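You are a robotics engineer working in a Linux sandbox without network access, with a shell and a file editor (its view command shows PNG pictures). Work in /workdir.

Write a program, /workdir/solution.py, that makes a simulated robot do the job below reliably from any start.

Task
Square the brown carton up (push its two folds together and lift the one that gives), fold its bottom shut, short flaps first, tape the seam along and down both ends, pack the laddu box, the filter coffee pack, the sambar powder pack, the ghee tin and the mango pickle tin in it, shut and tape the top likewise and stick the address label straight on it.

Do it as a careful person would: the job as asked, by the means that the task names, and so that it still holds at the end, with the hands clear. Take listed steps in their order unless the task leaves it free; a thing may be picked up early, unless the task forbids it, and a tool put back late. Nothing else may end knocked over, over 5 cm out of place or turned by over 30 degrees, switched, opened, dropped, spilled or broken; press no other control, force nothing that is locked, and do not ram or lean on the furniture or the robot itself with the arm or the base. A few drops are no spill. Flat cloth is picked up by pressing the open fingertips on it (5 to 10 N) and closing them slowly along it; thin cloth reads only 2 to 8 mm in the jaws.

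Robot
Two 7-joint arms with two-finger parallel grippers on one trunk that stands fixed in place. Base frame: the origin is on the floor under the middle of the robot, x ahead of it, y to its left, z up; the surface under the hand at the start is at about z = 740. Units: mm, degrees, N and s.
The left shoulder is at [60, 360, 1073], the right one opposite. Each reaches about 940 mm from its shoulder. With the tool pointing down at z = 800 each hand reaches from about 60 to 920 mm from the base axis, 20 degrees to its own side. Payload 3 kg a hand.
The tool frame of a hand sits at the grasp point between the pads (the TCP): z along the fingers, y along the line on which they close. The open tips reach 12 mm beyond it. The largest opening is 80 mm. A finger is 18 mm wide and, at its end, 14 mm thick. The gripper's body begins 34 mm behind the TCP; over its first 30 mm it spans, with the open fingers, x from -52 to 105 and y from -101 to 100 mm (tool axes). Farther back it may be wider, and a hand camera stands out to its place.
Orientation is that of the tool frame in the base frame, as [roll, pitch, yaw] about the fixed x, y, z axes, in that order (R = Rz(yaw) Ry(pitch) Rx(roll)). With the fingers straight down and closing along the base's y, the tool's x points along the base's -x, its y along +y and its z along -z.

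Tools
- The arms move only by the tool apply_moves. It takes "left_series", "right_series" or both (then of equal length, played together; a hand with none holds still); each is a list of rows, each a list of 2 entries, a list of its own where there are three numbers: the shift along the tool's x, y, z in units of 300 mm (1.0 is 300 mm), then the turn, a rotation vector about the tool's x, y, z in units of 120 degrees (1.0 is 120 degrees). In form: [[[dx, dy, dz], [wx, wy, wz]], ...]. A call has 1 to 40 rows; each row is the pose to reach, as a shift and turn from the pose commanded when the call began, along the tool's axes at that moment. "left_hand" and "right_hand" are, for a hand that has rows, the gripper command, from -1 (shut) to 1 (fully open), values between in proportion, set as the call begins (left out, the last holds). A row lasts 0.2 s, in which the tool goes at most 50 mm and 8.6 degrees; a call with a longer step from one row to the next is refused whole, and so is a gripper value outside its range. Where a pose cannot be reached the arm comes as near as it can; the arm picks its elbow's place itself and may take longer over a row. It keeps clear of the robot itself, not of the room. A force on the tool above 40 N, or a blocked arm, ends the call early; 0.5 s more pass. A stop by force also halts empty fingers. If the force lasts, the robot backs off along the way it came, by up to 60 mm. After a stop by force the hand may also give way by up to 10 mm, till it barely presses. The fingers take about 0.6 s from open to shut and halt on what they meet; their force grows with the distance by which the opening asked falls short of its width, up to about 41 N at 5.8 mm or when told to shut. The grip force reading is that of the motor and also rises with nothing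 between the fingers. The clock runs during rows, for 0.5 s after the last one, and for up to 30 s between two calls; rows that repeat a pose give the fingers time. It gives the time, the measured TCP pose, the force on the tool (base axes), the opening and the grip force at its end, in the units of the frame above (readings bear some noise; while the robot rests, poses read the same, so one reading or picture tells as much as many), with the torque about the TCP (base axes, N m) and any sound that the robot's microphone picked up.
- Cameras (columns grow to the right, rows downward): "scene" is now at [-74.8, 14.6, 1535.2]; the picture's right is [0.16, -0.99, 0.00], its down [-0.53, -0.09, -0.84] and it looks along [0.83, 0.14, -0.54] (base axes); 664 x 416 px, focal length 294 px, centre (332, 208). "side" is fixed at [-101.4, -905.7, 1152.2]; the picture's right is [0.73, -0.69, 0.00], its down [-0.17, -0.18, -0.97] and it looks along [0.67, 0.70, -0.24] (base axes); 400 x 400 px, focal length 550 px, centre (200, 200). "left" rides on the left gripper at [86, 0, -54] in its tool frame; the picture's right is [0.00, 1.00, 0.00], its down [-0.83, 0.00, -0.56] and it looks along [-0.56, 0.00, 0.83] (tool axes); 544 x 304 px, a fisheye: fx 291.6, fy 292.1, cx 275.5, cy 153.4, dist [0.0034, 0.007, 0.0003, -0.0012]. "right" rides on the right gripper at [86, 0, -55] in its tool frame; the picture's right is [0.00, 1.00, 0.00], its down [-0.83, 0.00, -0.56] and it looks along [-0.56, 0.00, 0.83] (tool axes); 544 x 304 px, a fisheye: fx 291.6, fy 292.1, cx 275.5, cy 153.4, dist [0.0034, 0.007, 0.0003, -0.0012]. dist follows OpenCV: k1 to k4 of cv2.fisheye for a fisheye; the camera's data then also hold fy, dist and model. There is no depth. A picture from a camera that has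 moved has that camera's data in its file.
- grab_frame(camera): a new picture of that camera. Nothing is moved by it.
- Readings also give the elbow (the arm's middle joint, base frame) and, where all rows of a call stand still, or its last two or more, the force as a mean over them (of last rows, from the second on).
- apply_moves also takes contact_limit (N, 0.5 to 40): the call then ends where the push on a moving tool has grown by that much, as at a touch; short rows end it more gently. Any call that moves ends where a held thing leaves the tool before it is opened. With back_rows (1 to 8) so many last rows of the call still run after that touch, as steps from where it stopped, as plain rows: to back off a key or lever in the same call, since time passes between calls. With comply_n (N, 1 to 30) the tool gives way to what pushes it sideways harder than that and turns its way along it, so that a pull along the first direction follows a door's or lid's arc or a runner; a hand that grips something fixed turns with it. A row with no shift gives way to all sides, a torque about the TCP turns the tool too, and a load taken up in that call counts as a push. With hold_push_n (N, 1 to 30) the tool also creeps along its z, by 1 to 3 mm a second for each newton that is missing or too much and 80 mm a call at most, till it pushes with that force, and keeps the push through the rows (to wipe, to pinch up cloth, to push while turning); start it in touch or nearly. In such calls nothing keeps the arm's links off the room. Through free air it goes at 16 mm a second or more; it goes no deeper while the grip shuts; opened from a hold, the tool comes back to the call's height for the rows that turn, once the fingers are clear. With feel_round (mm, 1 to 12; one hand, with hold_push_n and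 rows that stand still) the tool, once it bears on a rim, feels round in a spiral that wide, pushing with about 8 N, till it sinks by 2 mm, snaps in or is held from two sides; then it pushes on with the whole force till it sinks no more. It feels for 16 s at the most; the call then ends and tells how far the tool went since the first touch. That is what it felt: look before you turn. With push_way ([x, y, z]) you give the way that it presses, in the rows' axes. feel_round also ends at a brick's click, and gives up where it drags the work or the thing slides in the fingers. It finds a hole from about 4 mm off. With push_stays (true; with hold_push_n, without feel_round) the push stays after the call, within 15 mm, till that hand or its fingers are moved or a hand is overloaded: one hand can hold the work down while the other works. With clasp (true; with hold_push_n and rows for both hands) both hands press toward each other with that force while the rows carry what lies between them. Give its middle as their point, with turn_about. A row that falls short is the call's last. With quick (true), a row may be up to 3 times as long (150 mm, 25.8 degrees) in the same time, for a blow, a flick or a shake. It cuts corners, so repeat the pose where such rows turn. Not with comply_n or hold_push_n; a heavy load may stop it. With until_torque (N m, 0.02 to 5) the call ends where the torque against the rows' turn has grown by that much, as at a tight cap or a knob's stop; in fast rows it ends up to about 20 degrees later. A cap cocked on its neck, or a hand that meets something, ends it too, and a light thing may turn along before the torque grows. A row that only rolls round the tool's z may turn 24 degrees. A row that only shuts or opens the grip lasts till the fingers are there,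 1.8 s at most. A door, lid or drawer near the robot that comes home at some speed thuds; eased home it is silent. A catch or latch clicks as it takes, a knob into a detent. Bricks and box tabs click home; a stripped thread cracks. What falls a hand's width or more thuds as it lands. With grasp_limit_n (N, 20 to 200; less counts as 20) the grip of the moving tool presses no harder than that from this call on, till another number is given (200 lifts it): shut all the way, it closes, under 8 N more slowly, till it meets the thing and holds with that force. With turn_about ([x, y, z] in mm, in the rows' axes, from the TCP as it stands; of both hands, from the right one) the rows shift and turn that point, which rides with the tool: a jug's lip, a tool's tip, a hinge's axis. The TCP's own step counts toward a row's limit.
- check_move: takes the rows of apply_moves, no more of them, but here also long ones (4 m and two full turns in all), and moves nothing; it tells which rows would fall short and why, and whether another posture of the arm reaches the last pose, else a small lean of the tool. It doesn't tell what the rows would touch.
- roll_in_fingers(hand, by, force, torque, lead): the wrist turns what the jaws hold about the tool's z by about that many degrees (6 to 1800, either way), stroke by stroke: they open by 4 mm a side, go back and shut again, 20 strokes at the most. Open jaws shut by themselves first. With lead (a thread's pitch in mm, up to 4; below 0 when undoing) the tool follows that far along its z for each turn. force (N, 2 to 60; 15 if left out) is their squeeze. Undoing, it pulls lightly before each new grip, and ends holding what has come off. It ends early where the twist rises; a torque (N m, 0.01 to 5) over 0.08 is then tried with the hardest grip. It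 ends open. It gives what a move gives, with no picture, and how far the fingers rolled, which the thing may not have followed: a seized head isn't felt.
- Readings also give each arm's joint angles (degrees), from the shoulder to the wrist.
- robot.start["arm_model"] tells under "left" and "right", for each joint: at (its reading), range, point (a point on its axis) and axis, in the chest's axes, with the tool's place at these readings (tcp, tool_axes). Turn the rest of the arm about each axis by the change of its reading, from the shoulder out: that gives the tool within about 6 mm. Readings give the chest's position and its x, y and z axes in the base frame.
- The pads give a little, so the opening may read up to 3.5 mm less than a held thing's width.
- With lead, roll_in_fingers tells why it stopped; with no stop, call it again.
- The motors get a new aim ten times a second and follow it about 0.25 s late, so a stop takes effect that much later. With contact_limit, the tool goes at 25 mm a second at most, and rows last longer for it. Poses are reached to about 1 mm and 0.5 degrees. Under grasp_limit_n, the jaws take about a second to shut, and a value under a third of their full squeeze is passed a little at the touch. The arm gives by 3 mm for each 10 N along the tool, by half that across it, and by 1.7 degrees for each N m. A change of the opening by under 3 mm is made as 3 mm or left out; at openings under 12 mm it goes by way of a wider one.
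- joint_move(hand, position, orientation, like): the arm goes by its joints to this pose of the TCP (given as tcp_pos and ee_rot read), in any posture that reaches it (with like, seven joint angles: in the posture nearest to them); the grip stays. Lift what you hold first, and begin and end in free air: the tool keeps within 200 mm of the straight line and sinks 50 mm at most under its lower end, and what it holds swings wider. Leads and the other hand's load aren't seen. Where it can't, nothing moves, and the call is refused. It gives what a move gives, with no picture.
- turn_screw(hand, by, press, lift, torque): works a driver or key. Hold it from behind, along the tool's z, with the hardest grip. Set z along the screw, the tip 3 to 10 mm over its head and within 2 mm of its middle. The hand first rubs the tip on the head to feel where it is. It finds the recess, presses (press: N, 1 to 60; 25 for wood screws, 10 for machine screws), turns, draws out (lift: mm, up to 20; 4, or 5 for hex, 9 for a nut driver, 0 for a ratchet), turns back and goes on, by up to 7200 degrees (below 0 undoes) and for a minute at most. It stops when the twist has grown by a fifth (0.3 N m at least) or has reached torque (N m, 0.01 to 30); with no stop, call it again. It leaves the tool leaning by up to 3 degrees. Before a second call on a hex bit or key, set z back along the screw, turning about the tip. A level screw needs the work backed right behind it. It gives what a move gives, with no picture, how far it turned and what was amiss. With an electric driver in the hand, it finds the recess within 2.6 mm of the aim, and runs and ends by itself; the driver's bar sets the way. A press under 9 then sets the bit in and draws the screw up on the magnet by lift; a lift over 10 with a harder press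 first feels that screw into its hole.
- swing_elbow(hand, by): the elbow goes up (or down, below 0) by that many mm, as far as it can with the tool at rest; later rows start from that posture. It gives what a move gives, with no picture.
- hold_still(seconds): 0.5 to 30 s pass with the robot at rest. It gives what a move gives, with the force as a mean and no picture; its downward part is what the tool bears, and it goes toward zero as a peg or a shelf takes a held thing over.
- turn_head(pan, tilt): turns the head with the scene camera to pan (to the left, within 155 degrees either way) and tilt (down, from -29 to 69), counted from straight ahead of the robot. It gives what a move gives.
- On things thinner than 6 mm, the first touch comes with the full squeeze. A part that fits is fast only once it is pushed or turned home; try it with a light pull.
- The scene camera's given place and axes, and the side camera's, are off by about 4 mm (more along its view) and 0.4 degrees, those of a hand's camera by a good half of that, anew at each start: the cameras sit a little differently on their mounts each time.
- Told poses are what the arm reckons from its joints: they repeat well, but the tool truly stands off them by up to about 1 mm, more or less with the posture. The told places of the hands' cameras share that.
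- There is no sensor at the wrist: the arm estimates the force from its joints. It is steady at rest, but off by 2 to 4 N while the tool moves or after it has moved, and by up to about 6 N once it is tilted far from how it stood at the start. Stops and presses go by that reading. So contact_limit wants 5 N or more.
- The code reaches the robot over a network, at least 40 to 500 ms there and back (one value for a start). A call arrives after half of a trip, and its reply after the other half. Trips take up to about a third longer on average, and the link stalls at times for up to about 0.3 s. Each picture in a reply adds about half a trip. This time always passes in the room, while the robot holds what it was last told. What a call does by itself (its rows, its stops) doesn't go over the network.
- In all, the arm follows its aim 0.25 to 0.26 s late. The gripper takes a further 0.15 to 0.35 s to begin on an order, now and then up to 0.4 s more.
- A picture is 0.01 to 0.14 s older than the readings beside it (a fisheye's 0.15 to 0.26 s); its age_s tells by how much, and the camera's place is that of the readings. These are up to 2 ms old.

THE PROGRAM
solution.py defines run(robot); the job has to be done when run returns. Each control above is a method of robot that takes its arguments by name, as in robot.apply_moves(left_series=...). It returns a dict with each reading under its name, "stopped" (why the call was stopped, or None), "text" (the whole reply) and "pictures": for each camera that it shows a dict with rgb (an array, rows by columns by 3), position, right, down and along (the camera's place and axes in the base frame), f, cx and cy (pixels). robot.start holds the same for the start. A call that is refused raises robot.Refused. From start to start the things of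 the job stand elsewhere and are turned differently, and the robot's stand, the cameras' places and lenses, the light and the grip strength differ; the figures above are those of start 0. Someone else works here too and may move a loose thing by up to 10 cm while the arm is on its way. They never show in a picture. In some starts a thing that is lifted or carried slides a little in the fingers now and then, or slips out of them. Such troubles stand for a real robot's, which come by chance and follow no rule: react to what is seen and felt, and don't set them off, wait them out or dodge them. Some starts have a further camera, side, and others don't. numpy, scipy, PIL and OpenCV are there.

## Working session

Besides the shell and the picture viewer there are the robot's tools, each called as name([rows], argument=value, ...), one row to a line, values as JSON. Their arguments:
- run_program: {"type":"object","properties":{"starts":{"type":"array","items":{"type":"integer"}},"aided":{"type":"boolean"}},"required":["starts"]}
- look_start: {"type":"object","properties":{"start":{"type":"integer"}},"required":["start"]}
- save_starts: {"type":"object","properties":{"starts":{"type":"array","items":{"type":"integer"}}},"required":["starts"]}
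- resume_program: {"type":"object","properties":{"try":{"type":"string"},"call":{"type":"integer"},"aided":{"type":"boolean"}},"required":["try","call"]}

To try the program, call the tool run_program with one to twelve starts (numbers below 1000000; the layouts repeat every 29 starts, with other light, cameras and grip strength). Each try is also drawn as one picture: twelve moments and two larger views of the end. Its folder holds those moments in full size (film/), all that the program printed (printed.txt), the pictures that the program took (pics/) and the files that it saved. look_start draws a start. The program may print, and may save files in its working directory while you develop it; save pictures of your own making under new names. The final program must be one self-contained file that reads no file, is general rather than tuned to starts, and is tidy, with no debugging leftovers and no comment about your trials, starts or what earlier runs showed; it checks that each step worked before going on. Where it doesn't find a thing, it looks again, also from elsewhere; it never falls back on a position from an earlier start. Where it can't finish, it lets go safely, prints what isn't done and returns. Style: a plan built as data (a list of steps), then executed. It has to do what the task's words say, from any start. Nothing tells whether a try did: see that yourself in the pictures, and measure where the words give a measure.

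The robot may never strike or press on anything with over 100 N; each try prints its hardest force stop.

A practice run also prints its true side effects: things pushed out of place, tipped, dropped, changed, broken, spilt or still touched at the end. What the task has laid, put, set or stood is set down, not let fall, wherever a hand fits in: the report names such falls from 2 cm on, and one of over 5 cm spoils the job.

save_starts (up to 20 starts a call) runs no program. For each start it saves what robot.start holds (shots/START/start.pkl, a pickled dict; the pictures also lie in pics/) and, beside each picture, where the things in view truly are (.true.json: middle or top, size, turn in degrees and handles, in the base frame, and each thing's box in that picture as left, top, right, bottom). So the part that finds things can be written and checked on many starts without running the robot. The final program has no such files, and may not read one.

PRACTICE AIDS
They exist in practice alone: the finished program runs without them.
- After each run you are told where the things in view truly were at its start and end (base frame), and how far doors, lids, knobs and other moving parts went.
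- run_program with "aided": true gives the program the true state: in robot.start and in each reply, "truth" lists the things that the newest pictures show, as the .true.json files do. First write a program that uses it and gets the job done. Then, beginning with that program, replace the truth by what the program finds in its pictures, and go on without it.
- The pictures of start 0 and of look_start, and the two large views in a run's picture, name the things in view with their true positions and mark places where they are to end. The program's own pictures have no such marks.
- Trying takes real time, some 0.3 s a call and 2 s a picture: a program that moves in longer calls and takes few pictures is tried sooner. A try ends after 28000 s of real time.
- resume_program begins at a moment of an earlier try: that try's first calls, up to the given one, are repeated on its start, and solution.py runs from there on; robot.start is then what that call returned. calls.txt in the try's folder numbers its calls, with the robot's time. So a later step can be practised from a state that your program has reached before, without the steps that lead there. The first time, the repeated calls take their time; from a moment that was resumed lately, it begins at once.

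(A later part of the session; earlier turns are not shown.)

View /workdir/runs/148_start2079/film.png

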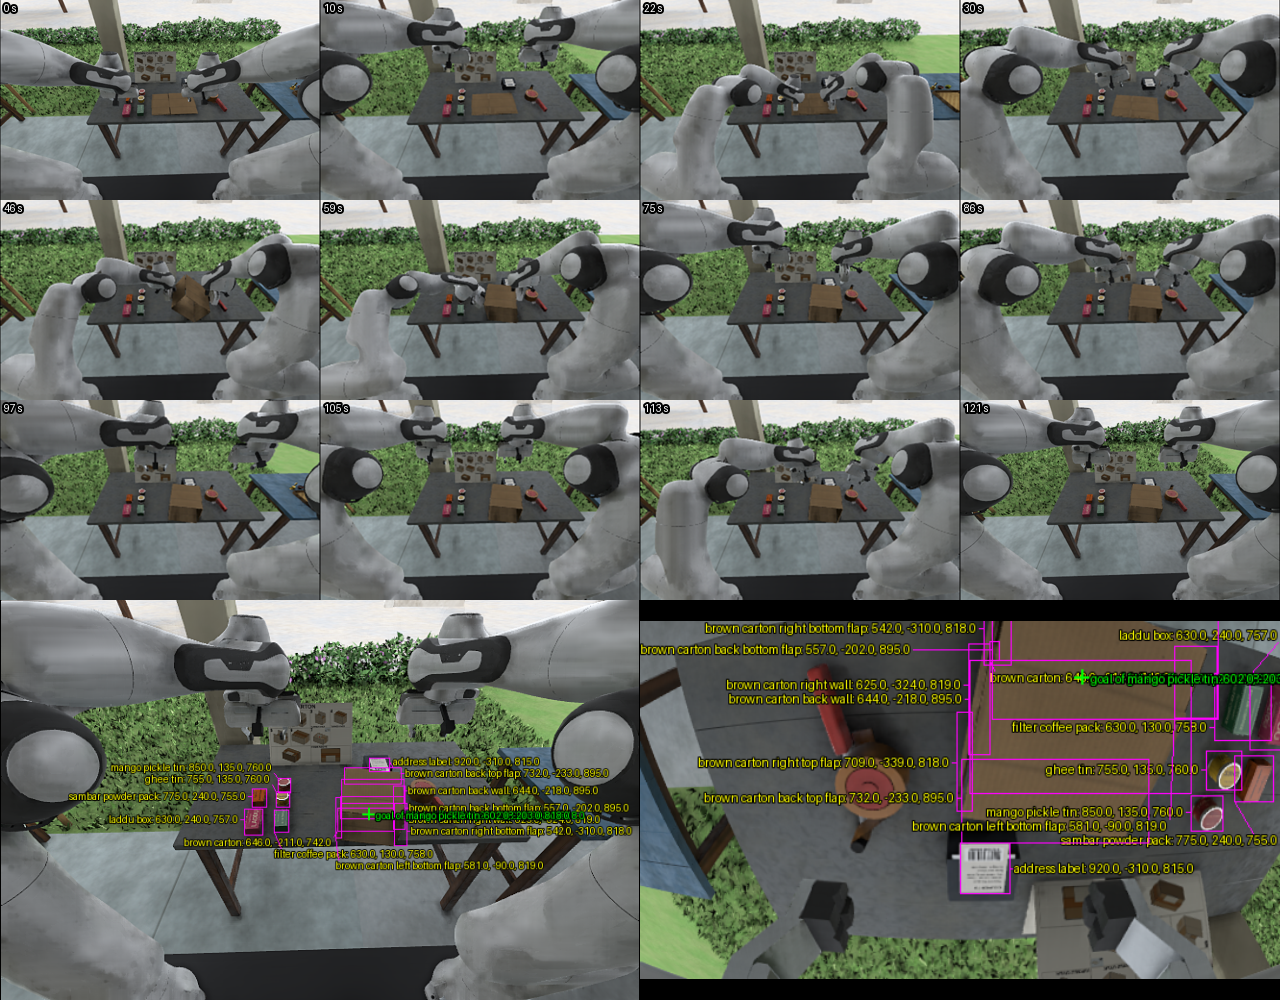

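View /workdir/runs/148_start2074/film.png

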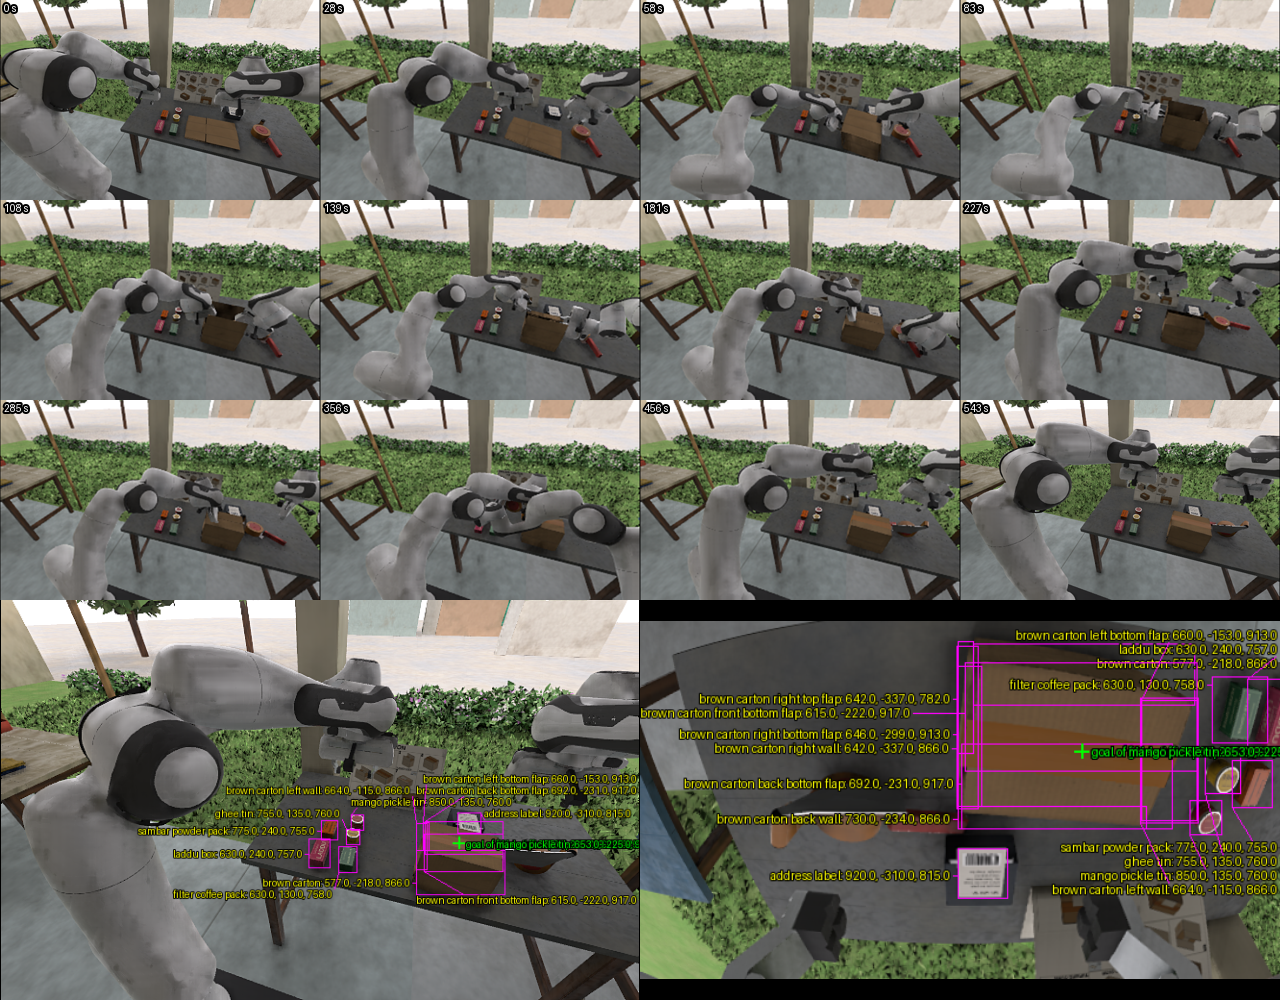

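```bash
cd /workdir; cat src/f_carton.py
```

```text
# ------------------------------------------------ squaring and turning over


def slide_flat_carton(job):
    """Press on the flat carton and slide it to where both hands reach its folds well."""
    body = job.body

    def press(frame, *heights, **options):
        body.move(**{hand: [frame @ pose.moved(z=z) for z in heights] for hand, pose in pressing.items()}, **options)

    for _ in range(4):
        frame = sight_carton(job, FLAT).frame
        distance, angle = frame.gap(FLAT_SPOT)
        if distance < 10 and angle < 3:
            return
        pressing = {"left": Pose(vec(-35, 155, 19), axes(-Z, Y)), "right": Pose(vec(-35, -120, 19), axes(-Z, -Y))}
        if reach_of("left", frame @ pressing["left"])[0] > 785:
            pressing = {"right": pressing["right"].moved(y=120)}
            body.move(left=ASIDE)
        press(frame, 130, 14, jaws=50)
        press(frame, 0, mm=2.5)
        press(FLAT_SPOT, 0, mm=8, deg=2)
        press(FLAT_SPOT, 150)
        job.places["carton"] = FLAT_SPOT
    raise Trouble("the flat carton does not slide into place")


def at_folds(opening, squeeze, swing=None):
    """Fingertips at the flat carton's two folds as its lower crease opens and its long wall swings up."""
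    diagonal = np.hypot(220 + 150 * cos(opening), 150 * sin(opening))
    if swing is None:
        level = np.degrees(np.arcsin(150 * sin(opening) / diagonal))
        swing = level + (opening - level) * max(0, 1 - opening / 40)
    other = opening - swing
    drift = np.clip((opening - 20) / 70, 0, 1)
    crease = vec(-21 * drift, -35 - 110 * drift, 14)
    tips = (crease + vec(0, 220 * cos(swing) - squeeze, 220 * sin(swing)),
            crease + vec(0, squeeze - 150 * cos(other), 150 * sin(other)))
    tilts = np.clip(other - 36, 0, 50), np.clip(swing - 30, 0, 50) * (opening > 50)
    turns = [rot(X, -side * tilt) @ axes(-Z, side * Y) for side, tilt in zip((1, -1), tilts)]
    return [Pose(tip + 9 * turn[:, 0], turn) for tip, turn in zip(tips, turns)]


def raised(pair, height):
    return [pose.moved(z=height) for pose in pair]


def square_up(job):
    """Push the folds together, lift the left one, and bend the creases past square so that they stay."""
    body = job.body
    slide_flat_carton(job)
    frame = job.places["carton"]
    apart = at_folds(0, -12)
    body.move_both(frame, [raised(apart, 130), raised(apart, 25)], jaws=50)
    body.move_both(frame, [apart, at_folds(0, 14)], mm=5)
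    body.move_both(frame, [at_folds(*step) for step in ((4, 14), (8, 12), (12, 9), (16, 6), (22, 3))], mm=4)
    body.move_both(frame, [at_folds(opening, -1) for opening in range(30, 91, 10)], mm=10)

    def bend(*steps, **options):
        body.move_both(frame, [at_folds(opening, -2, swing) for opening, swing in steps], deg=4, **options)

    bend((100, 39), (110, 43), (120, 45), mm=8)
    bend((128, 46), (136, 47), (136, 46), mm=2, contact_limit=15)
    bend((133, 40), (127, 30), (118, 22), (112, 17), mm=8)
    left, right = at_folds(112, -2, 17)
    body.move(left=frame @ left.moved(y=30), mm=3)
    body.move_both(frame, [(left.moved(0, 60, 30), right.moved(0, -40, 20))], mm=10)
    body.move_both(frame, [(left.moved(0, 60, 130), right.moved(0, -40, 160))])
    job.places["carton"] = frame @ spot(-21, -35, 0, 0)
    skew, = sight_carton(job, TUBE).joints
    if abs(skew) > 65:
        raise Trouble("the carton has not stayed square")


def at_end_wall(side, tilt, roll, squeeze):
    """Fingertips at an end wall, the hand tilt degrees below level and rolled about its own axis."""
    reach = HALF_LENGTH + 2 + 12 * cos(tilt) + 9 * sin(tilt) - squeeze
    return Pose(side * reach * Y, rot(X, side * tilt) @ rot(Y, roll) @ axes(-side * Y, -Z))


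def shove(job, distance, height=65):
    """Push the carton along its seam, to the left or, below 0, to the right."""
    body, frame, side = job.body, job.places["carton"], -1 if distance > 0 else 1
    pushing = at_end_wall(side, 45, 0, 0).moved(z=height)
    hand, other = HANDS[::side]
    body.move(**{hand: [frame @ pushing.moved(0, 45 * side, 150), frame @ pushing.moved(y=25 * side)],
                 other: HOME[other].moved(y=-120 * side)}, jaws=60)
    body.move(**{hand: frame @ pushing.moved(y=distance)}, mm=8)
    body.move(**{hand: [frame @ pushing.moved(y=distance + 25 * side),
                        frame @ pushing.moved(0, distance + 45 * side, 200)]})
    job.places["carton"] = frame @ spot(0, distance, 0, 0)


def straighten(job, place, height):
    """Clasp the carton at its end walls, as level as the hands' cameras allow, and bring it to a place."""
    body, frame = job.body, job.places["carton"]

    def clasping(squeeze, lift=0, tilt=np.interp(height, (65, 105), (45, 7))):
        return [at_end_wall(side, tilt, 0, squeeze).moved(z=height + lift) for side in (1, -1)]

    body.move_both(frame, [clasping(-50, 190, 50), clasping(-25, 70), clasping(-14)], jaws=40, mm=25)
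    body.move_both(frame, [clasping(10)], mm=4)
    body.move_both(frame, [clasping(10, 12)], mm=4)
    body.move_both(place, [clasping(10, 12)], mm=8, deg=2)
    body.move_both(place, [clasping(10), clasping(-15)], mm=3)
    body.move_both(place, [clasping(-25, 70), clasping(-50, 220, 50)])
    job.places["carton"] = place
    body.go_home()


def turn_over(job, hold, landing, angle, tilt, opening, left_ahead=0):
    """Clasp the carton at the frame hold, roll it by the angle, and set it down with that frame at landing.

    With the left hand rolled 90 degrees ahead, its fingers lie one above the other and keep a tube square.
    """
    body, squeeze = job.body, 10

    def carry(*steps, **options):
        body.move(*[[frame @ at_end_wall(side, slope, roll + left_ahead * (side > 0), push)
                     for frame, slope, roll, push in steps] for side in (1, -1)], **options)

    carry((hold.moved(z=190), 50, 0, -50), (hold.moved(z=70), tilt, 0, -25), (hold, tilt, 0, -14), jaws=opening, mm=25)
    carry((hold, tilt, 0, squeeze), mm=4)
    aloft = landing.level(TABLE + 208)
    carry((hold.moved(z=25), tilt, 0, squeeze), (aloft, tilt, 0, squeeze), mm=10, deg=3)
    carry(*[(aloft, tilt, roll, squeeze) for roll in range(45, angle + 1, 45)], mm=15)
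    carry((landing.moved(z=10), tilt, angle, squeeze), mm=12)
    carry((landing.moved(z=-1), tilt, angle, squeeze), mm=2)
    carry((landing, tilt, angle, -15), mm=5)
    carry((landing.moved(z=50), 15, angle, -45), (landing.level(1100), 50, angle - 90, -90))
    body.go_home()


def stand_bottom_up(job):
    found = sight_carton(job, TUBE)
    aside = WORK_SPOT.p[1] - 22 - found.frame.p[1] - found.joints[0] / 2
    if abs(aside) > 22:
        shove(job, aside)
        found = sight_carton(job, TUBE)
    skew, = found.joints
    height = np.sqrt(150 ** 2 - skew ** 2) - 23
    hold = found.frame @ spot(-21, 0.8 * skew, 0, height)
    landing = BOTTOM_SPOT @ spot(height - 79, 0, 0, 125.5 + 21)
    turn_over(job, hold, landing, 90, 2, {"left": 26, "right": 42}, left_ahead=90)
    expect_carton(job, BOTTOM_SPOT, UPTURNED_OPEN, "the carton does not stand bottom up")


def turn_upright(job):
    hold = sight_carton(job, UPTURNED_SHUT).frame @ spot(0, 0, 0, UPTURNED_RIM + 2 - 75)
    turn_over(job, hold, WORK_SPOT @ spot(0, 0, 0, 75), 180, 7, 40)
    expect_carton(job, WORK_SPOT, UPRIGHT_OPEN, "the carton does not stand upright")
```

```bash
cd /workdir; cat src/e_looking.py; cat src/z_plan.py
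```

```text
# ------------------------------------------------------------------- looking

FLAT_SPOT = spot(672, -160, -10)
BOTTOM_SPOT = spot(658, -182, -4)
WORK_SPOT = spot(660, -190, -14)
TOP_SPOT = spot(668, -135, -2)
LOOKOUTS = [{hand: pose.moved(*shift) for hand, pose in HOME.items()}
            for shift in ((0, 0, 0), (-70, -130, 30), (-60, -260, 0), (70, 110, 0))]


class Held(NamedTuple):
    """A thing in a hand, its width in the jaws, and the hand's pose that puts it back."""
    name: str
    width: float
    origin: Pose


class Job:
    """The robot and what is known of the work."""

    def __init__(self, robot):
        self.body = Body(robot)
        self.places = {}  # where each thing was last seen
        self.shapes = {}  # and how it looked
        self.holding = {}  # what each hand holds
        self.dropped = {}  # what has slipped out, and where it had been taken from
        self.missed = set()  # the things that the jaws did not get round
        self.taped = set()  # the heights of the taped seams

    def pictures(self, cameras, sought):
        """New pictures in which to look for things. The gun's hub looks like a tin, so it is masked out."""
        gun = self.places.get("tape gun")
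        hidden = [] if gun is None or "tape gun" in sought else [gun.at(solid) for _, solid in gun_parts()]
        return [self.body.picture(camera, hidden) for camera in cameras]


def search_table(job, sought):
    """Find things from above, going on to further lookouts; sought lists by name the shapes that each may show."""
    body, missing = job.body, set(sought)
    body.go_home()
    for lookout in LOOKOUTS:
        body.move(**lookout, jaws=80)
        pictures = job.pictures(HANDS + ("scene",) * (lookout is LOOKOUTS[-1]), sought)
        for name in sorted(missing):
            sightings = [(found, shape) for picture in pictures for shape in sought[name]
                         if (found := recognise([picture], shape))]
            if sightings:
                found, shape = max(sightings, key=lambda pair: pair[0].match * pair[0].seen)
                job.places[name], job.shapes[name] = found.frame, shape
                missing.remove(name)
        if not missing:
            return
    raise Trouble("cannot find the " + " or the ".join(missing))


def sight(job, name, shape, views):
    """Look at a thing from views(its frame), a pose for each hand by name, following it if it has moved."""
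    body = job.body
    for _ in range(4):
        expected = job.places[name]
        poses = {hand: drawn_in(hand, pose) for hand, pose in views(expected).items()}
        body.move(**poses)
        for hand in poses:
            body.take_stock(hand)
        found = recognise(job.pictures(poses, [name]), shape, expected)
        if found is None:
            break
        job.places[name], job.shapes[name] = found.frame, shape
        if np.linalg.norm(found.frame.p - expected.p) < 30:
            return found
    raise Lost(name, shape)


def sight_carton(job, shape, hands=HANDS):
    def views(frame):
        top = frame.at(vec(0, 0, shape.height))
        distance = {FLAT: 380, TUBE: 330}.get(shape, 290)
        bank = 20 * (len(hands) - 1)
        return {hand: viewing(top + 60 * side * Y, distance, 0, 24, -bank * side)
                for hand, side in zip(HANDS, (1, -1)) if hand in hands}

    return sight(job, "carton", shape, views)


def expect_carton(job, place, shape, complaint):
    """See that a step has left the carton in this shape at about this place."""
    job.places["carton"] = place
    try:
        sight_carton(job, shape)
    except Lost:
        raise Trouble(complaint) from None


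def survey(job):
    search_table(job, {"tape gun": [TAPE_GUN]})
    search_table(job, {"carton": [FLAT], "address label": [LABEL], **{good.name: [good.shape] for good in GOODS}})

# ---------------------------------------------------------------------- plan


class Step(NamedTuple):
    name: str
    action: object
    arguments: tuple = ()
    tries: int = 2


PLAN = [
    Step("find the things", survey),
    Step("clear the work area", clear_work_area, tries=6),
    Step("square the carton up", square_up, tries=3),
    Step("stand the carton bottom up", stand_bottom_up),
    Step("fold the bottom shut", fold_shut, (UPTURNED_OPEN, UPTURNED_SHUT, fold_upright_short_flaps)),
    Step("tape the bottom", tape_seam, (UPTURNED_SHUT, UPTURNED_RIM, BOTTOM_SPOT), 6),
    Step("turn the carton upright", turn_upright),
    Step("spread the top flaps", spread_flaps),
    *[Step(f"pack the {good.name}", pack, (good,), 6) for good in GOODS],
    Step("draw the carton to the left", ready_top),
    Step("fold the top shut", fold_shut, (UPRIGHT_SPREAD, UPRIGHT_SHUT, fold_spread_short_flaps)),
    Step("tape the top", tape_seam, (UPRIGHT_SHUT, UPRIGHT_RIM, TOP_SPOT), 6),
    Step("stick the label on", stick_label, tries=3),
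    Step("press the label down", press_label),
]


def let_go(job):
    """Back both hands out, put back what they still hold, and bring them to rest."""
    body = job.body
    for hand, held in list(job.holding.items()):
        body.grip(hand, 0, hold=5)
        if abs(body.width(hand) - held.width) > 6:
            job.dropped[held.name] = job.holding.pop(hand).origin
    for hand in HANDS:
        pose = body.pose(hand)
        with suppress(Trouble):
            if hand not in job.holding:
                body.grip(hand, min(80, body.width(hand) + 14))
                if pose.R[2, 2] > -0.7 and pose.p[2] < 1050:
                    body.move(**{hand: pose.moved(*-40 * pose.R[:, 2])}, mm=15)
        with suppress(Trouble):
            rise = 90 if hand in job.holding else max(0, 1050 - body.aim[hand].p[2])
            body.move(**{hand: drawn_in(hand, body.aim[hand].moved(z=rise))}, mm=15)
    if job.holding and "left" not in job.holding:
        body.move(left=Pose(ASIDE.p, body.aim["left"].R))
    for hand, held in list(job.holding.items()):
        if held.name == "tape gun":
            return_gun(job)
        else:
            set_down(job, hand, held.origin)
    if body.aim["left"].gap(body.aim["right"])[0] < 250:
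        with suppress(Trouble):
            body.move(left=body.aim["left"].moved(y=80), right=body.aim["right"].moved(y=-80))
    body.go_home()


def carry_out(job, step):
    """Try a step until it works, letting go after each failure and searching for what is lost."""
    troubles = Trouble, job.body.robot.Refused
    sought = {}
    for _ in range(step.tries):
        try:
            if sought:
                search_table(job, sought)
            step.action(job, *step.arguments)
            return True
        except troubles as trouble:
            print(f"Trouble in '{step.name}': {trouble}")
            sought = getattr(trouble, "sought", {})
        for _ in range(3):
            try:
                let_go(job)
                break
            except troubles as trouble:
                print(f"Trouble in letting go: {trouble}")
        else:
            break
    return False


def run(robot):
    job = Job(robot)
    for index, step in enumerate(PLAN):
        if not carry_out(job, step):
            print("Not done: " + "; ".join(left.name for left in PLAN[index:]))
            return
    print("The carton is packed, taped and labelled.")
```

```bash
cd /workdir; cat src/h_tape.py
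```

```text
# ---------------------------------------------------------------------- tape

GUN_LEAN = rot(Y, -18.5)  # the handle then rests against the hand, so that the gun cannot sag
GUN_GRIP = Pose(vec(0, 0, 29), DOWN @ GUN_LEAN)
OFF_THE_ROLL = GUN_GRIP.inverse() @ GUN_GRIP.moved(-12, 0, 5)
AGAINST_THE_ROLL = GUN_GRIP.inverse() @ GUN_GRIP.moved(x=9)
ROLLER = vec(-173, -33, 0)
TAIL = 45
CUTTING = [(y, -TAIL, pitch) for y, pitch in ((140, 40), (150, 55), (165, 70), (180, 85), (230, 85))]
BRACING = rot(Y, 3) @ rot(X, -7) @ rot(Z, -55) @ DOWN
ROLL_TOPS = {TAPE_GUN: (71, 26, 52), FLIPPED_GUN: (69, -26, 56)}
BUTT, HANGING = -97, 282  # where the gun's butt is gripped, and how far its nose then hangs down


def rolling(y, height, pitch):
    """The right hand's pose for the gun's roller at y along the seam, the gun pitch degrees below level."""
    turn = axes(X, vec(0, cos(pitch), sin(pitch)))
    return Pose(vec(0, y, height) - turn @ ROLLER, turn @ GUN_LEAN)


def roll(body, rim, *steps, **options):
    body.move(right=[rim @ rolling(*step) for step in steps], **options)


def upending(job):
    """Poses that stand the gun on its nose, low over the bare table to the right of the label's feeder."""
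    place = spot(720, min(-470, job.places["address label"].p[1] - 220))
    heading = reach_of("right", place)[1]
    return [Pose(place.p + Z * (20 + 29 * cos(pitch) + 185 * sin(pitch)),
                 rot(Z, heading + 2 * pitch) @ rot(Y, pitch) @ GUN_GRIP.R) for pitch in range(0, 76, 15)]


def sight_gun(job, shape):
    def views(gun):
        return {"right": viewing(gun.at(vec(10, 10, 30)), 380 if shape is GUN_ON_EDGE else 290, wrap(gun.yaw, 180))}

    return sight(job, "tape gun", shape, views).frame


def handle_in_view(body):
    """The share of the hand camera's view that the handle spans: two thirds, less if it has turned or slid."""
    red, green, blue = body.picture("right").rgb[:20].mean(0).T
    return np.mean(red > 1.3 * np.maximum(green, blue))


def take_gun(job):
    """Slide the open jaws along the handle until they push the roll, so that the grip is always the same."""
    body = job.body
    grip = sight_gun(job, TAPE_GUN) @ GUN_GRIP
    behind = grip @ OFF_THE_ROLL
    body.move(right=[behind.moved(z=115), behind.moved(z=30)], jaws=50)
    if body.move(right=behind, mm=10, contact_limit=10):
        raise Trouble("the hand has landed on the tape gun")
    snug = grip @ AGAINST_THE_ROLL
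    body.move(right=[grip.moved(z=5), grip, snug], mm=3)
    body.grip("right", 0, hold=5, grasp_limit_n=200)
    if not 18 < body.width("right") < 26 or handle_in_view(body) < 0.5:
        raise Trouble("the tape gun is not gripped next to its roll")
    job.holding["right"] = Held("tape gun", body.width("right"), job.dropped.pop("tape gun", grip))
    body.move(right=snug.moved(z=25), mm=20)


def lay_gun_down(job, place, turn):
    """The gun hangs by its butt: stand its nose on the table, tip it back hub up and slide it to its place."""
    body = job.body
    arc = [place @ Pose(rot(Y, pitch) @ vec(-HANGING, 0, 29), rot(Y, -20 - pitch / 5) @ turn)
           for pitch in range(90, 29, -10)]
    end = place @ Pose(vec(BUTT, 0, 33), rot(Y, -10) @ turn)
    body.move(right=[arc[0].level(body.aim["right"].p[2]), arc[0].moved(z=20)], mm=20, deg=6)
    body.move(right=arc + [end.moved(z=20)], mm=10)
    body.move(right=end, mm=5, contact_limit=8)
    body.grip("right", 62)
    body.move(right=[end.moved(*-60 * end.R[:, 2]), place @ Pose(vec(BUTT, 0, 280), turn)])
    job.places["tape gun"] = place


def hang_gun_back(job, place, hub_behind=False):
    """Lift the gun by its butt, carry it round the carton's front, turn it as it hangs and lay it in its place."""
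    body, start = job.body, job.body.aim["right"]
    height = TABLE + HANGING + 50

    def within(reach, frame):
        distance, bearing = reach_of("right", frame)
        return frame.level(height).p - max(0, distance - reach) * rot(Z, bearing) @ X

    heading = min(150, wrap((start @ spot(0, 0, 90, 0)).yaw - 170) + 80)
    upright = rot(Z, heading) @ DOWN
    way = [Pose(within(720, start), start.R).level(max(height, start.p[2]))]
    if job.places["carton"].local(start.p)[1] > -150:
        way += [Pose(vec(490, *way[0].p[1:]), upright), Pose(vec(490, -430, height), upright)]
    roomy = within(660, spot(place.p[0], min(place.p[1], job.places["carton"].p[1] - 370)))
    body.move(right=way + [Pose(roomy, upright)], mm=15, deg=6)
    if hub_behind:  # the wrist does not quite make the half turn
        place = spot(*place.p[:2], min(place.yaw, -15))
    turn = rot(Z, 180 * hub_behind) @ DOWN
    yaws = np.linspace(heading - 180 * hub_behind, place.yaw, 4)
    body.move(right=[Pose(roomy, rot(Z, yaw) @ rot(Y, 20) @ turn) for yaw in yaws])
    lay_gun_down(job, place, turn)


def return_gun(job, clearance=UPTURNED_RIM + FLAP + 30):
    """Carry the gun back over the carton and lay it in its place."""
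    body, grip = job.body, job.holding["right"].origin

    def crossing(y):
        pose = job.places["carton"] @ rolling(y, clearance, 85)
        return Pose(pose.p, rot(Z, np.interp(y, (-200, 100), (-35, 0))) @ pose.R)

    way = [pose for pose in upending(job)[::-1] if pose.R[2, 0] < body.aim["right"].R[2, 0] - 0.1]
    if job.places["carton"].R[:, 0] @ body.aim["right"].R[:, 2] > 0.9:
        body.move(right=crossing(min(230, job.places["carton"].local(body.aim["right"].p)[1])))
        way = [crossing(-200)] + upending(job)[::-1]
    if handle_in_view(body) < 0.12:
        job.dropped["tape gun"] = job.holding.pop("right").origin
        hang_gun_back(job, grip @ GUN_GRIP.inverse())
        return
    body.move(right=way + [grip.moved(z=20)])
    body.move(right=grip.moved(z=-3), mm=4, contact_limit=8)
    body.grip("right", 50)
    del job.holding["right"]
    job.places["tape gun"] = grip @ GUN_GRIP.inverse()
    body.move(right=[grip.moved(z=5), grip @ OFF_THE_ROLL, (grip @ OFF_THE_ROLL).moved(z=250)])


def swing_handle_out(job, gun):
    """Hook the gun's handle with shut fingers and swing it away from the carton."""
    body, floor = job.body, job.places["carton"]
    side = int(np.sign(floor.local(gun.p)[1]))
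    inward = -side * np.sign((gun.R[:, 1] @ floor.R[:, 1]))
    start, end = (floor.local(gun.at(vec(x, y * inward, 33))) for x, y in ((-75, 33), (-55, -60)))
    start[1] = side * max(side * start[1], HALF_LENGTH + 35)
    turn = rot(X, -side * 10) @ rot(Z, -side * 90) @ DOWN
    hand, other = HANDS[::side]
    hooked, drawn = floor @ Pose(start, turn), floor @ Pose(end, turn)
    body.move(**{other: HOME[other].moved(y=-200 * side)})
    body.move(**{hand: [hooked.level(1020), hooked.moved(z=40)]}, jaws=0)
    body.move(**{hand: hooked}, mm=10, contact_limit=8)
    body.move(**{hand: drawn.level(body.aim[hand].p[2])}, mm=10)
    body.move(**{hand: drawn.level(1020)})
    body.move(**{hand: HOME[hand]}, jaws=80)


def topple_gun(body, gun):
    """Push the gun over from its edge, away from the robot; the fingers rise, so that it tips rather than slides."""
    push = spot(*gun.at(71 * X)[:2], wrap(gun.yaw - 115, 180) + 25)
    start, end = (push @ Pose(vec(x, 0, z), rot(Y, -30) @ DOWN) for x, z in ((-62, 80), (25, 132)))
    body.move(right=[drawn_in("right", start.level(1040)), start.moved(z=70)], jaws=0)
    if body.move(right=start, mm=10, contact_limit=10):
        raise Trouble("the hand does not get beside the tape gun")
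    body.move(right=end, mm=6)
    body.move(right=[end.moved(z=50), aloft("right", end)])


def draw_gun(job, gun, way):
    """Slide the gun by its roll, bearing as far to the right as its nose needs to pass the carton."""
    nose = gun.at(block((195,), (-45, 45), (0,)))
    for bearing in range(0, 61, 15):
        shift = rot(Z, bearing) @ way
        passing = np.vstack([nose + share * shift for share in (0.5, 0.75, 1)])
        if not (np.abs(job.places["carton"].local(passing)) < (95, 130, 1)).all(1).any():
            break
    drag_by_top(job.body, "right", gun.at(ROLL_TOPS[job.shapes["tape gun"]]), shift)


def grip_butt(job, place):
    """Grip the gun's butt lightly, so that the gun can swing in the fingers, or else make it easier to get at."""
    body, shape = job.body, job.shapes["tape gun"]
    body.move(left=ASIDE)
    gun = sight_gun(job, shape)
    if shape is GUN_ON_EDGE:
        topple_gun(body, gun)
        return False
    upright = Pose(gun.at(vec(BUTT, 0, 29)), rot(Z, wrap(gun.yaw, 180)) @ DOWN)
    butt = min((Pose(upright.p, rot(gun.R[:, 1], -lean) @ upright.R) for lean in (0, 10, 20)),
               key=lambda pose: overreach("right", pose))
    excess = max(overreach("right", butt) and overreach("right", upright), place.p[1] - 250 - butt.p[1])
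    if excess > 0:
        inward = spot(620, min(place.p[1] + 60, -420)).p - butt.level(TABLE).p
        draw_gun(job, gun, min(130, excess + 40) * unit(inward))
        return False
    if (np.abs(job.places["carton"].local(butt.at(HAND_OUTLINE))) < (85, 120, 220)).all(1).any():
        swing_handle_out(job, gun)
        return False
    body.move(right=[drawn_in("right", butt.level(1040)), butt.moved(z=45)], jaws=62)
    if body.move(right=butt, mm=10, contact_limit=10):
        raise Trouble("the hand does not get to the tape gun's butt")
    body.grip("right", 0, hold=6, grasp_limit_n=20)
    if not 18 < body.width("right") < 28:
        raise Trouble("the tape gun's butt is not in the jaws")
    return True


def fetch_gun(job, carton):
    """Get the gun that has slipped to lie hub up near its place."""
    place = job.dropped["tape gun"] @ GUN_GRIP.inverse()
    for _ in range(7):
        search_table(job, {"tape gun": [TAPE_GUN, FLIPPED_GUN, GUN_ON_EDGE]})
        gun, shape = job.places["tape gun"], job.shapes["tape gun"]
        x, y, _ = place.local(gun.p)
        if (shape is TAPE_GUN and abs(x) < 90 and -130 < y < 30 and place.gap(gun)[1] < 45
                and not overreach("right", gun @ GUN_GRIP @ AGAINST_THE_ROLL)):
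            return
        sight_carton(job, carton)
        if grip_butt(job, place):
            nose_to_robot = abs(wrap(job.places["tape gun"].yaw)) > 90
            hang_gun_back(job, place, hub_behind=nose_to_robot != (shape is FLIPPED_GUN))
    raise Trouble("the tape gun does not come to lie at its place")


def check_gun(body, rim, y):
    """With the roller at y: if the gun has shifted in the fingers, draw it back, which also cuts the tape."""
    if handle_in_view(body) < 0.5:
        roll(body, rim, (y, 50, 85), (-180, 55, 85), mm=8)
        raise Trouble("the tape gun has shifted in the fingers")


def roll_on_wall(body, rim, side, start, pitch):
    """Set the roller on an end wall and roll a first stretch, pressing harder until tape is heard to run."""
    end = start + 20 * np.sign(-25 - start)
    for depth in range(116, 103, -4):
        roll(body, rim, (side * depth, start, pitch), mm=3)
        roll(body, rim, (side * depth, end, pitch), mm=3)
        if body.heard("rip"):
            return side * depth
        roll(body, rim, (side * 135, end, pitch), (side * 135, start, pitch), mm=10)
    raise Trouble("the tape does not take on the end wall")


def shows_tape(pictures, points):
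    """Whether a strip that differs from the card on both its sides covers these points, given as rows across it."""
    contrasts = []
    for picture in pictures:
        colours, seen = picture.sample(points, cv2.blur(picture.rgb, (3, 3)))
        logs = np.log(colours + 0.01)
        card = (logs[:, 0] + logs[:, 3]) / 2
        contrasts.append(np.linalg.norm(logs[:, 1:3] - card[:, None], axis=2).min(1) * seen.all(1))
    note('tape', (np.max(contrasts, 0) * 100).astype(int))
    return np.sum(np.max(contrasts, 0) < 0.07) <= 1


def bare_stretches(job, shape, height):
    """Look at the seam from above and at each end wall from its side."""
    body = job.body
    found = sight_carton(job, shape)
    rim = found.frame.moved(z=height)
    across = vec(-45, -9, 9, 45)[:, None] * X
    body.move(**{hand: viewing(rim.at(vec(0, 114 * side, -50)), 200, rim.yaw - 90 * side, 56)
                 for hand, side in zip(HANDS, (1, -1))}, jaws=80)
    stretches = {"seam": (found.pictures, block((0,), range(-104, 105, 8), (2,))),
                 **{hand + " end": ([body.picture(hand)], block((0,), (114 * side,), range(-10, -35, -4)))
                    for hand, side in zip(HANDS, (1, -1))}}
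    body.move(**HOME)
    return [name for name, (pictures, line) in stretches.items()
            if not shows_tape(pictures, rim.at(line[:, None] + across))]


def lay_tape(job, shape, height):
    """While the left hand holds the carton: roll tape up the right end, along the seam and down the left end."""
    body = job.body
    rim = sight_carton(job, shape, ["right"]).frame.moved(z=height)
    take_gun(job)

    body.move(right=upending(job))
    roll(body, rim, (-165, -TAIL, 85), (-140, -TAIL, 85), mm=15, deg=6)
    check_gun(body, rim, -140)
    wall = roll_on_wall(body, rim, -1, -TAIL, 85)
    over_the_edge = [(wall + y, z, 85) for y, z in ((0, 2), (-2, 13), (5, 20), (16, 19), (19, 11))]
    roll(body, rim, *over_the_edge, (-60, 9, 85), mm=5)
    check_gun(body, rim, -60)
    body.move(left=rim @ holding_down(0, 50, 20), mm=5)
    body.move(left=[rim @ holding_down(0, 90, 60), rim @ holding_down(0, 300, 100), ASIDE], mm=25)
    roll(body, rim, (-20, 9, 70), (20, 9, 55), (60, 9, 45), (105, 9, 45), mm=6, deg=3)
    roll(body, rim, (112, 12, 45), (134, 12, 35), (134, -8, 16), mm=5, deg=3)

    brace = Pose(rim.at(vec(0, 64, 6)), BRACING)
    around = [Pose(vec(560, 400, 1230), BRACING), Pose(vec(600, 30, 1200), BRACING), brace.moved(z=90)]
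    try:
        body.move(left=around + [brace.moved(z=28)], right=body.aim["right"], jaws=0)
        body.move(left=brace, right=body.aim["right"], mm=4)
        wall = roll_on_wall(body, rim, 1, -8, 16)
        roll(body, rim, (wall, -TAIL, 16), (135, -TAIL, 16), mm=4)
    finally:
        body.move(left=around[::-1])
        roll(body, rim, *CUTTING, mm=10)


def tape_seam(job, shape, height, place):
    """Tape the seam unless that is done, see that the gun is back at its place, and check the tape."""
    if "tape gun" in job.dropped:
        fetch_gun(job, shape)
    if height not in job.taped:
        if job.body.aim["left"].p[2] > TABLE + height + 60:
            hold_flaps_again(job, shape, height, place)
        lay_tape(job, shape, height)
        job.taped.add(height)
        return_gun(job, height + 45)
    if "tape gun" in job.dropped:
        take_gun(job)
        return_gun(job)
    job.body.go_home()
    if bare := bare_stretches(job, shape, height):
        job.taped.remove(height)
        raise Trouble("there is no tape on the " + " or the ".join(bare))
```

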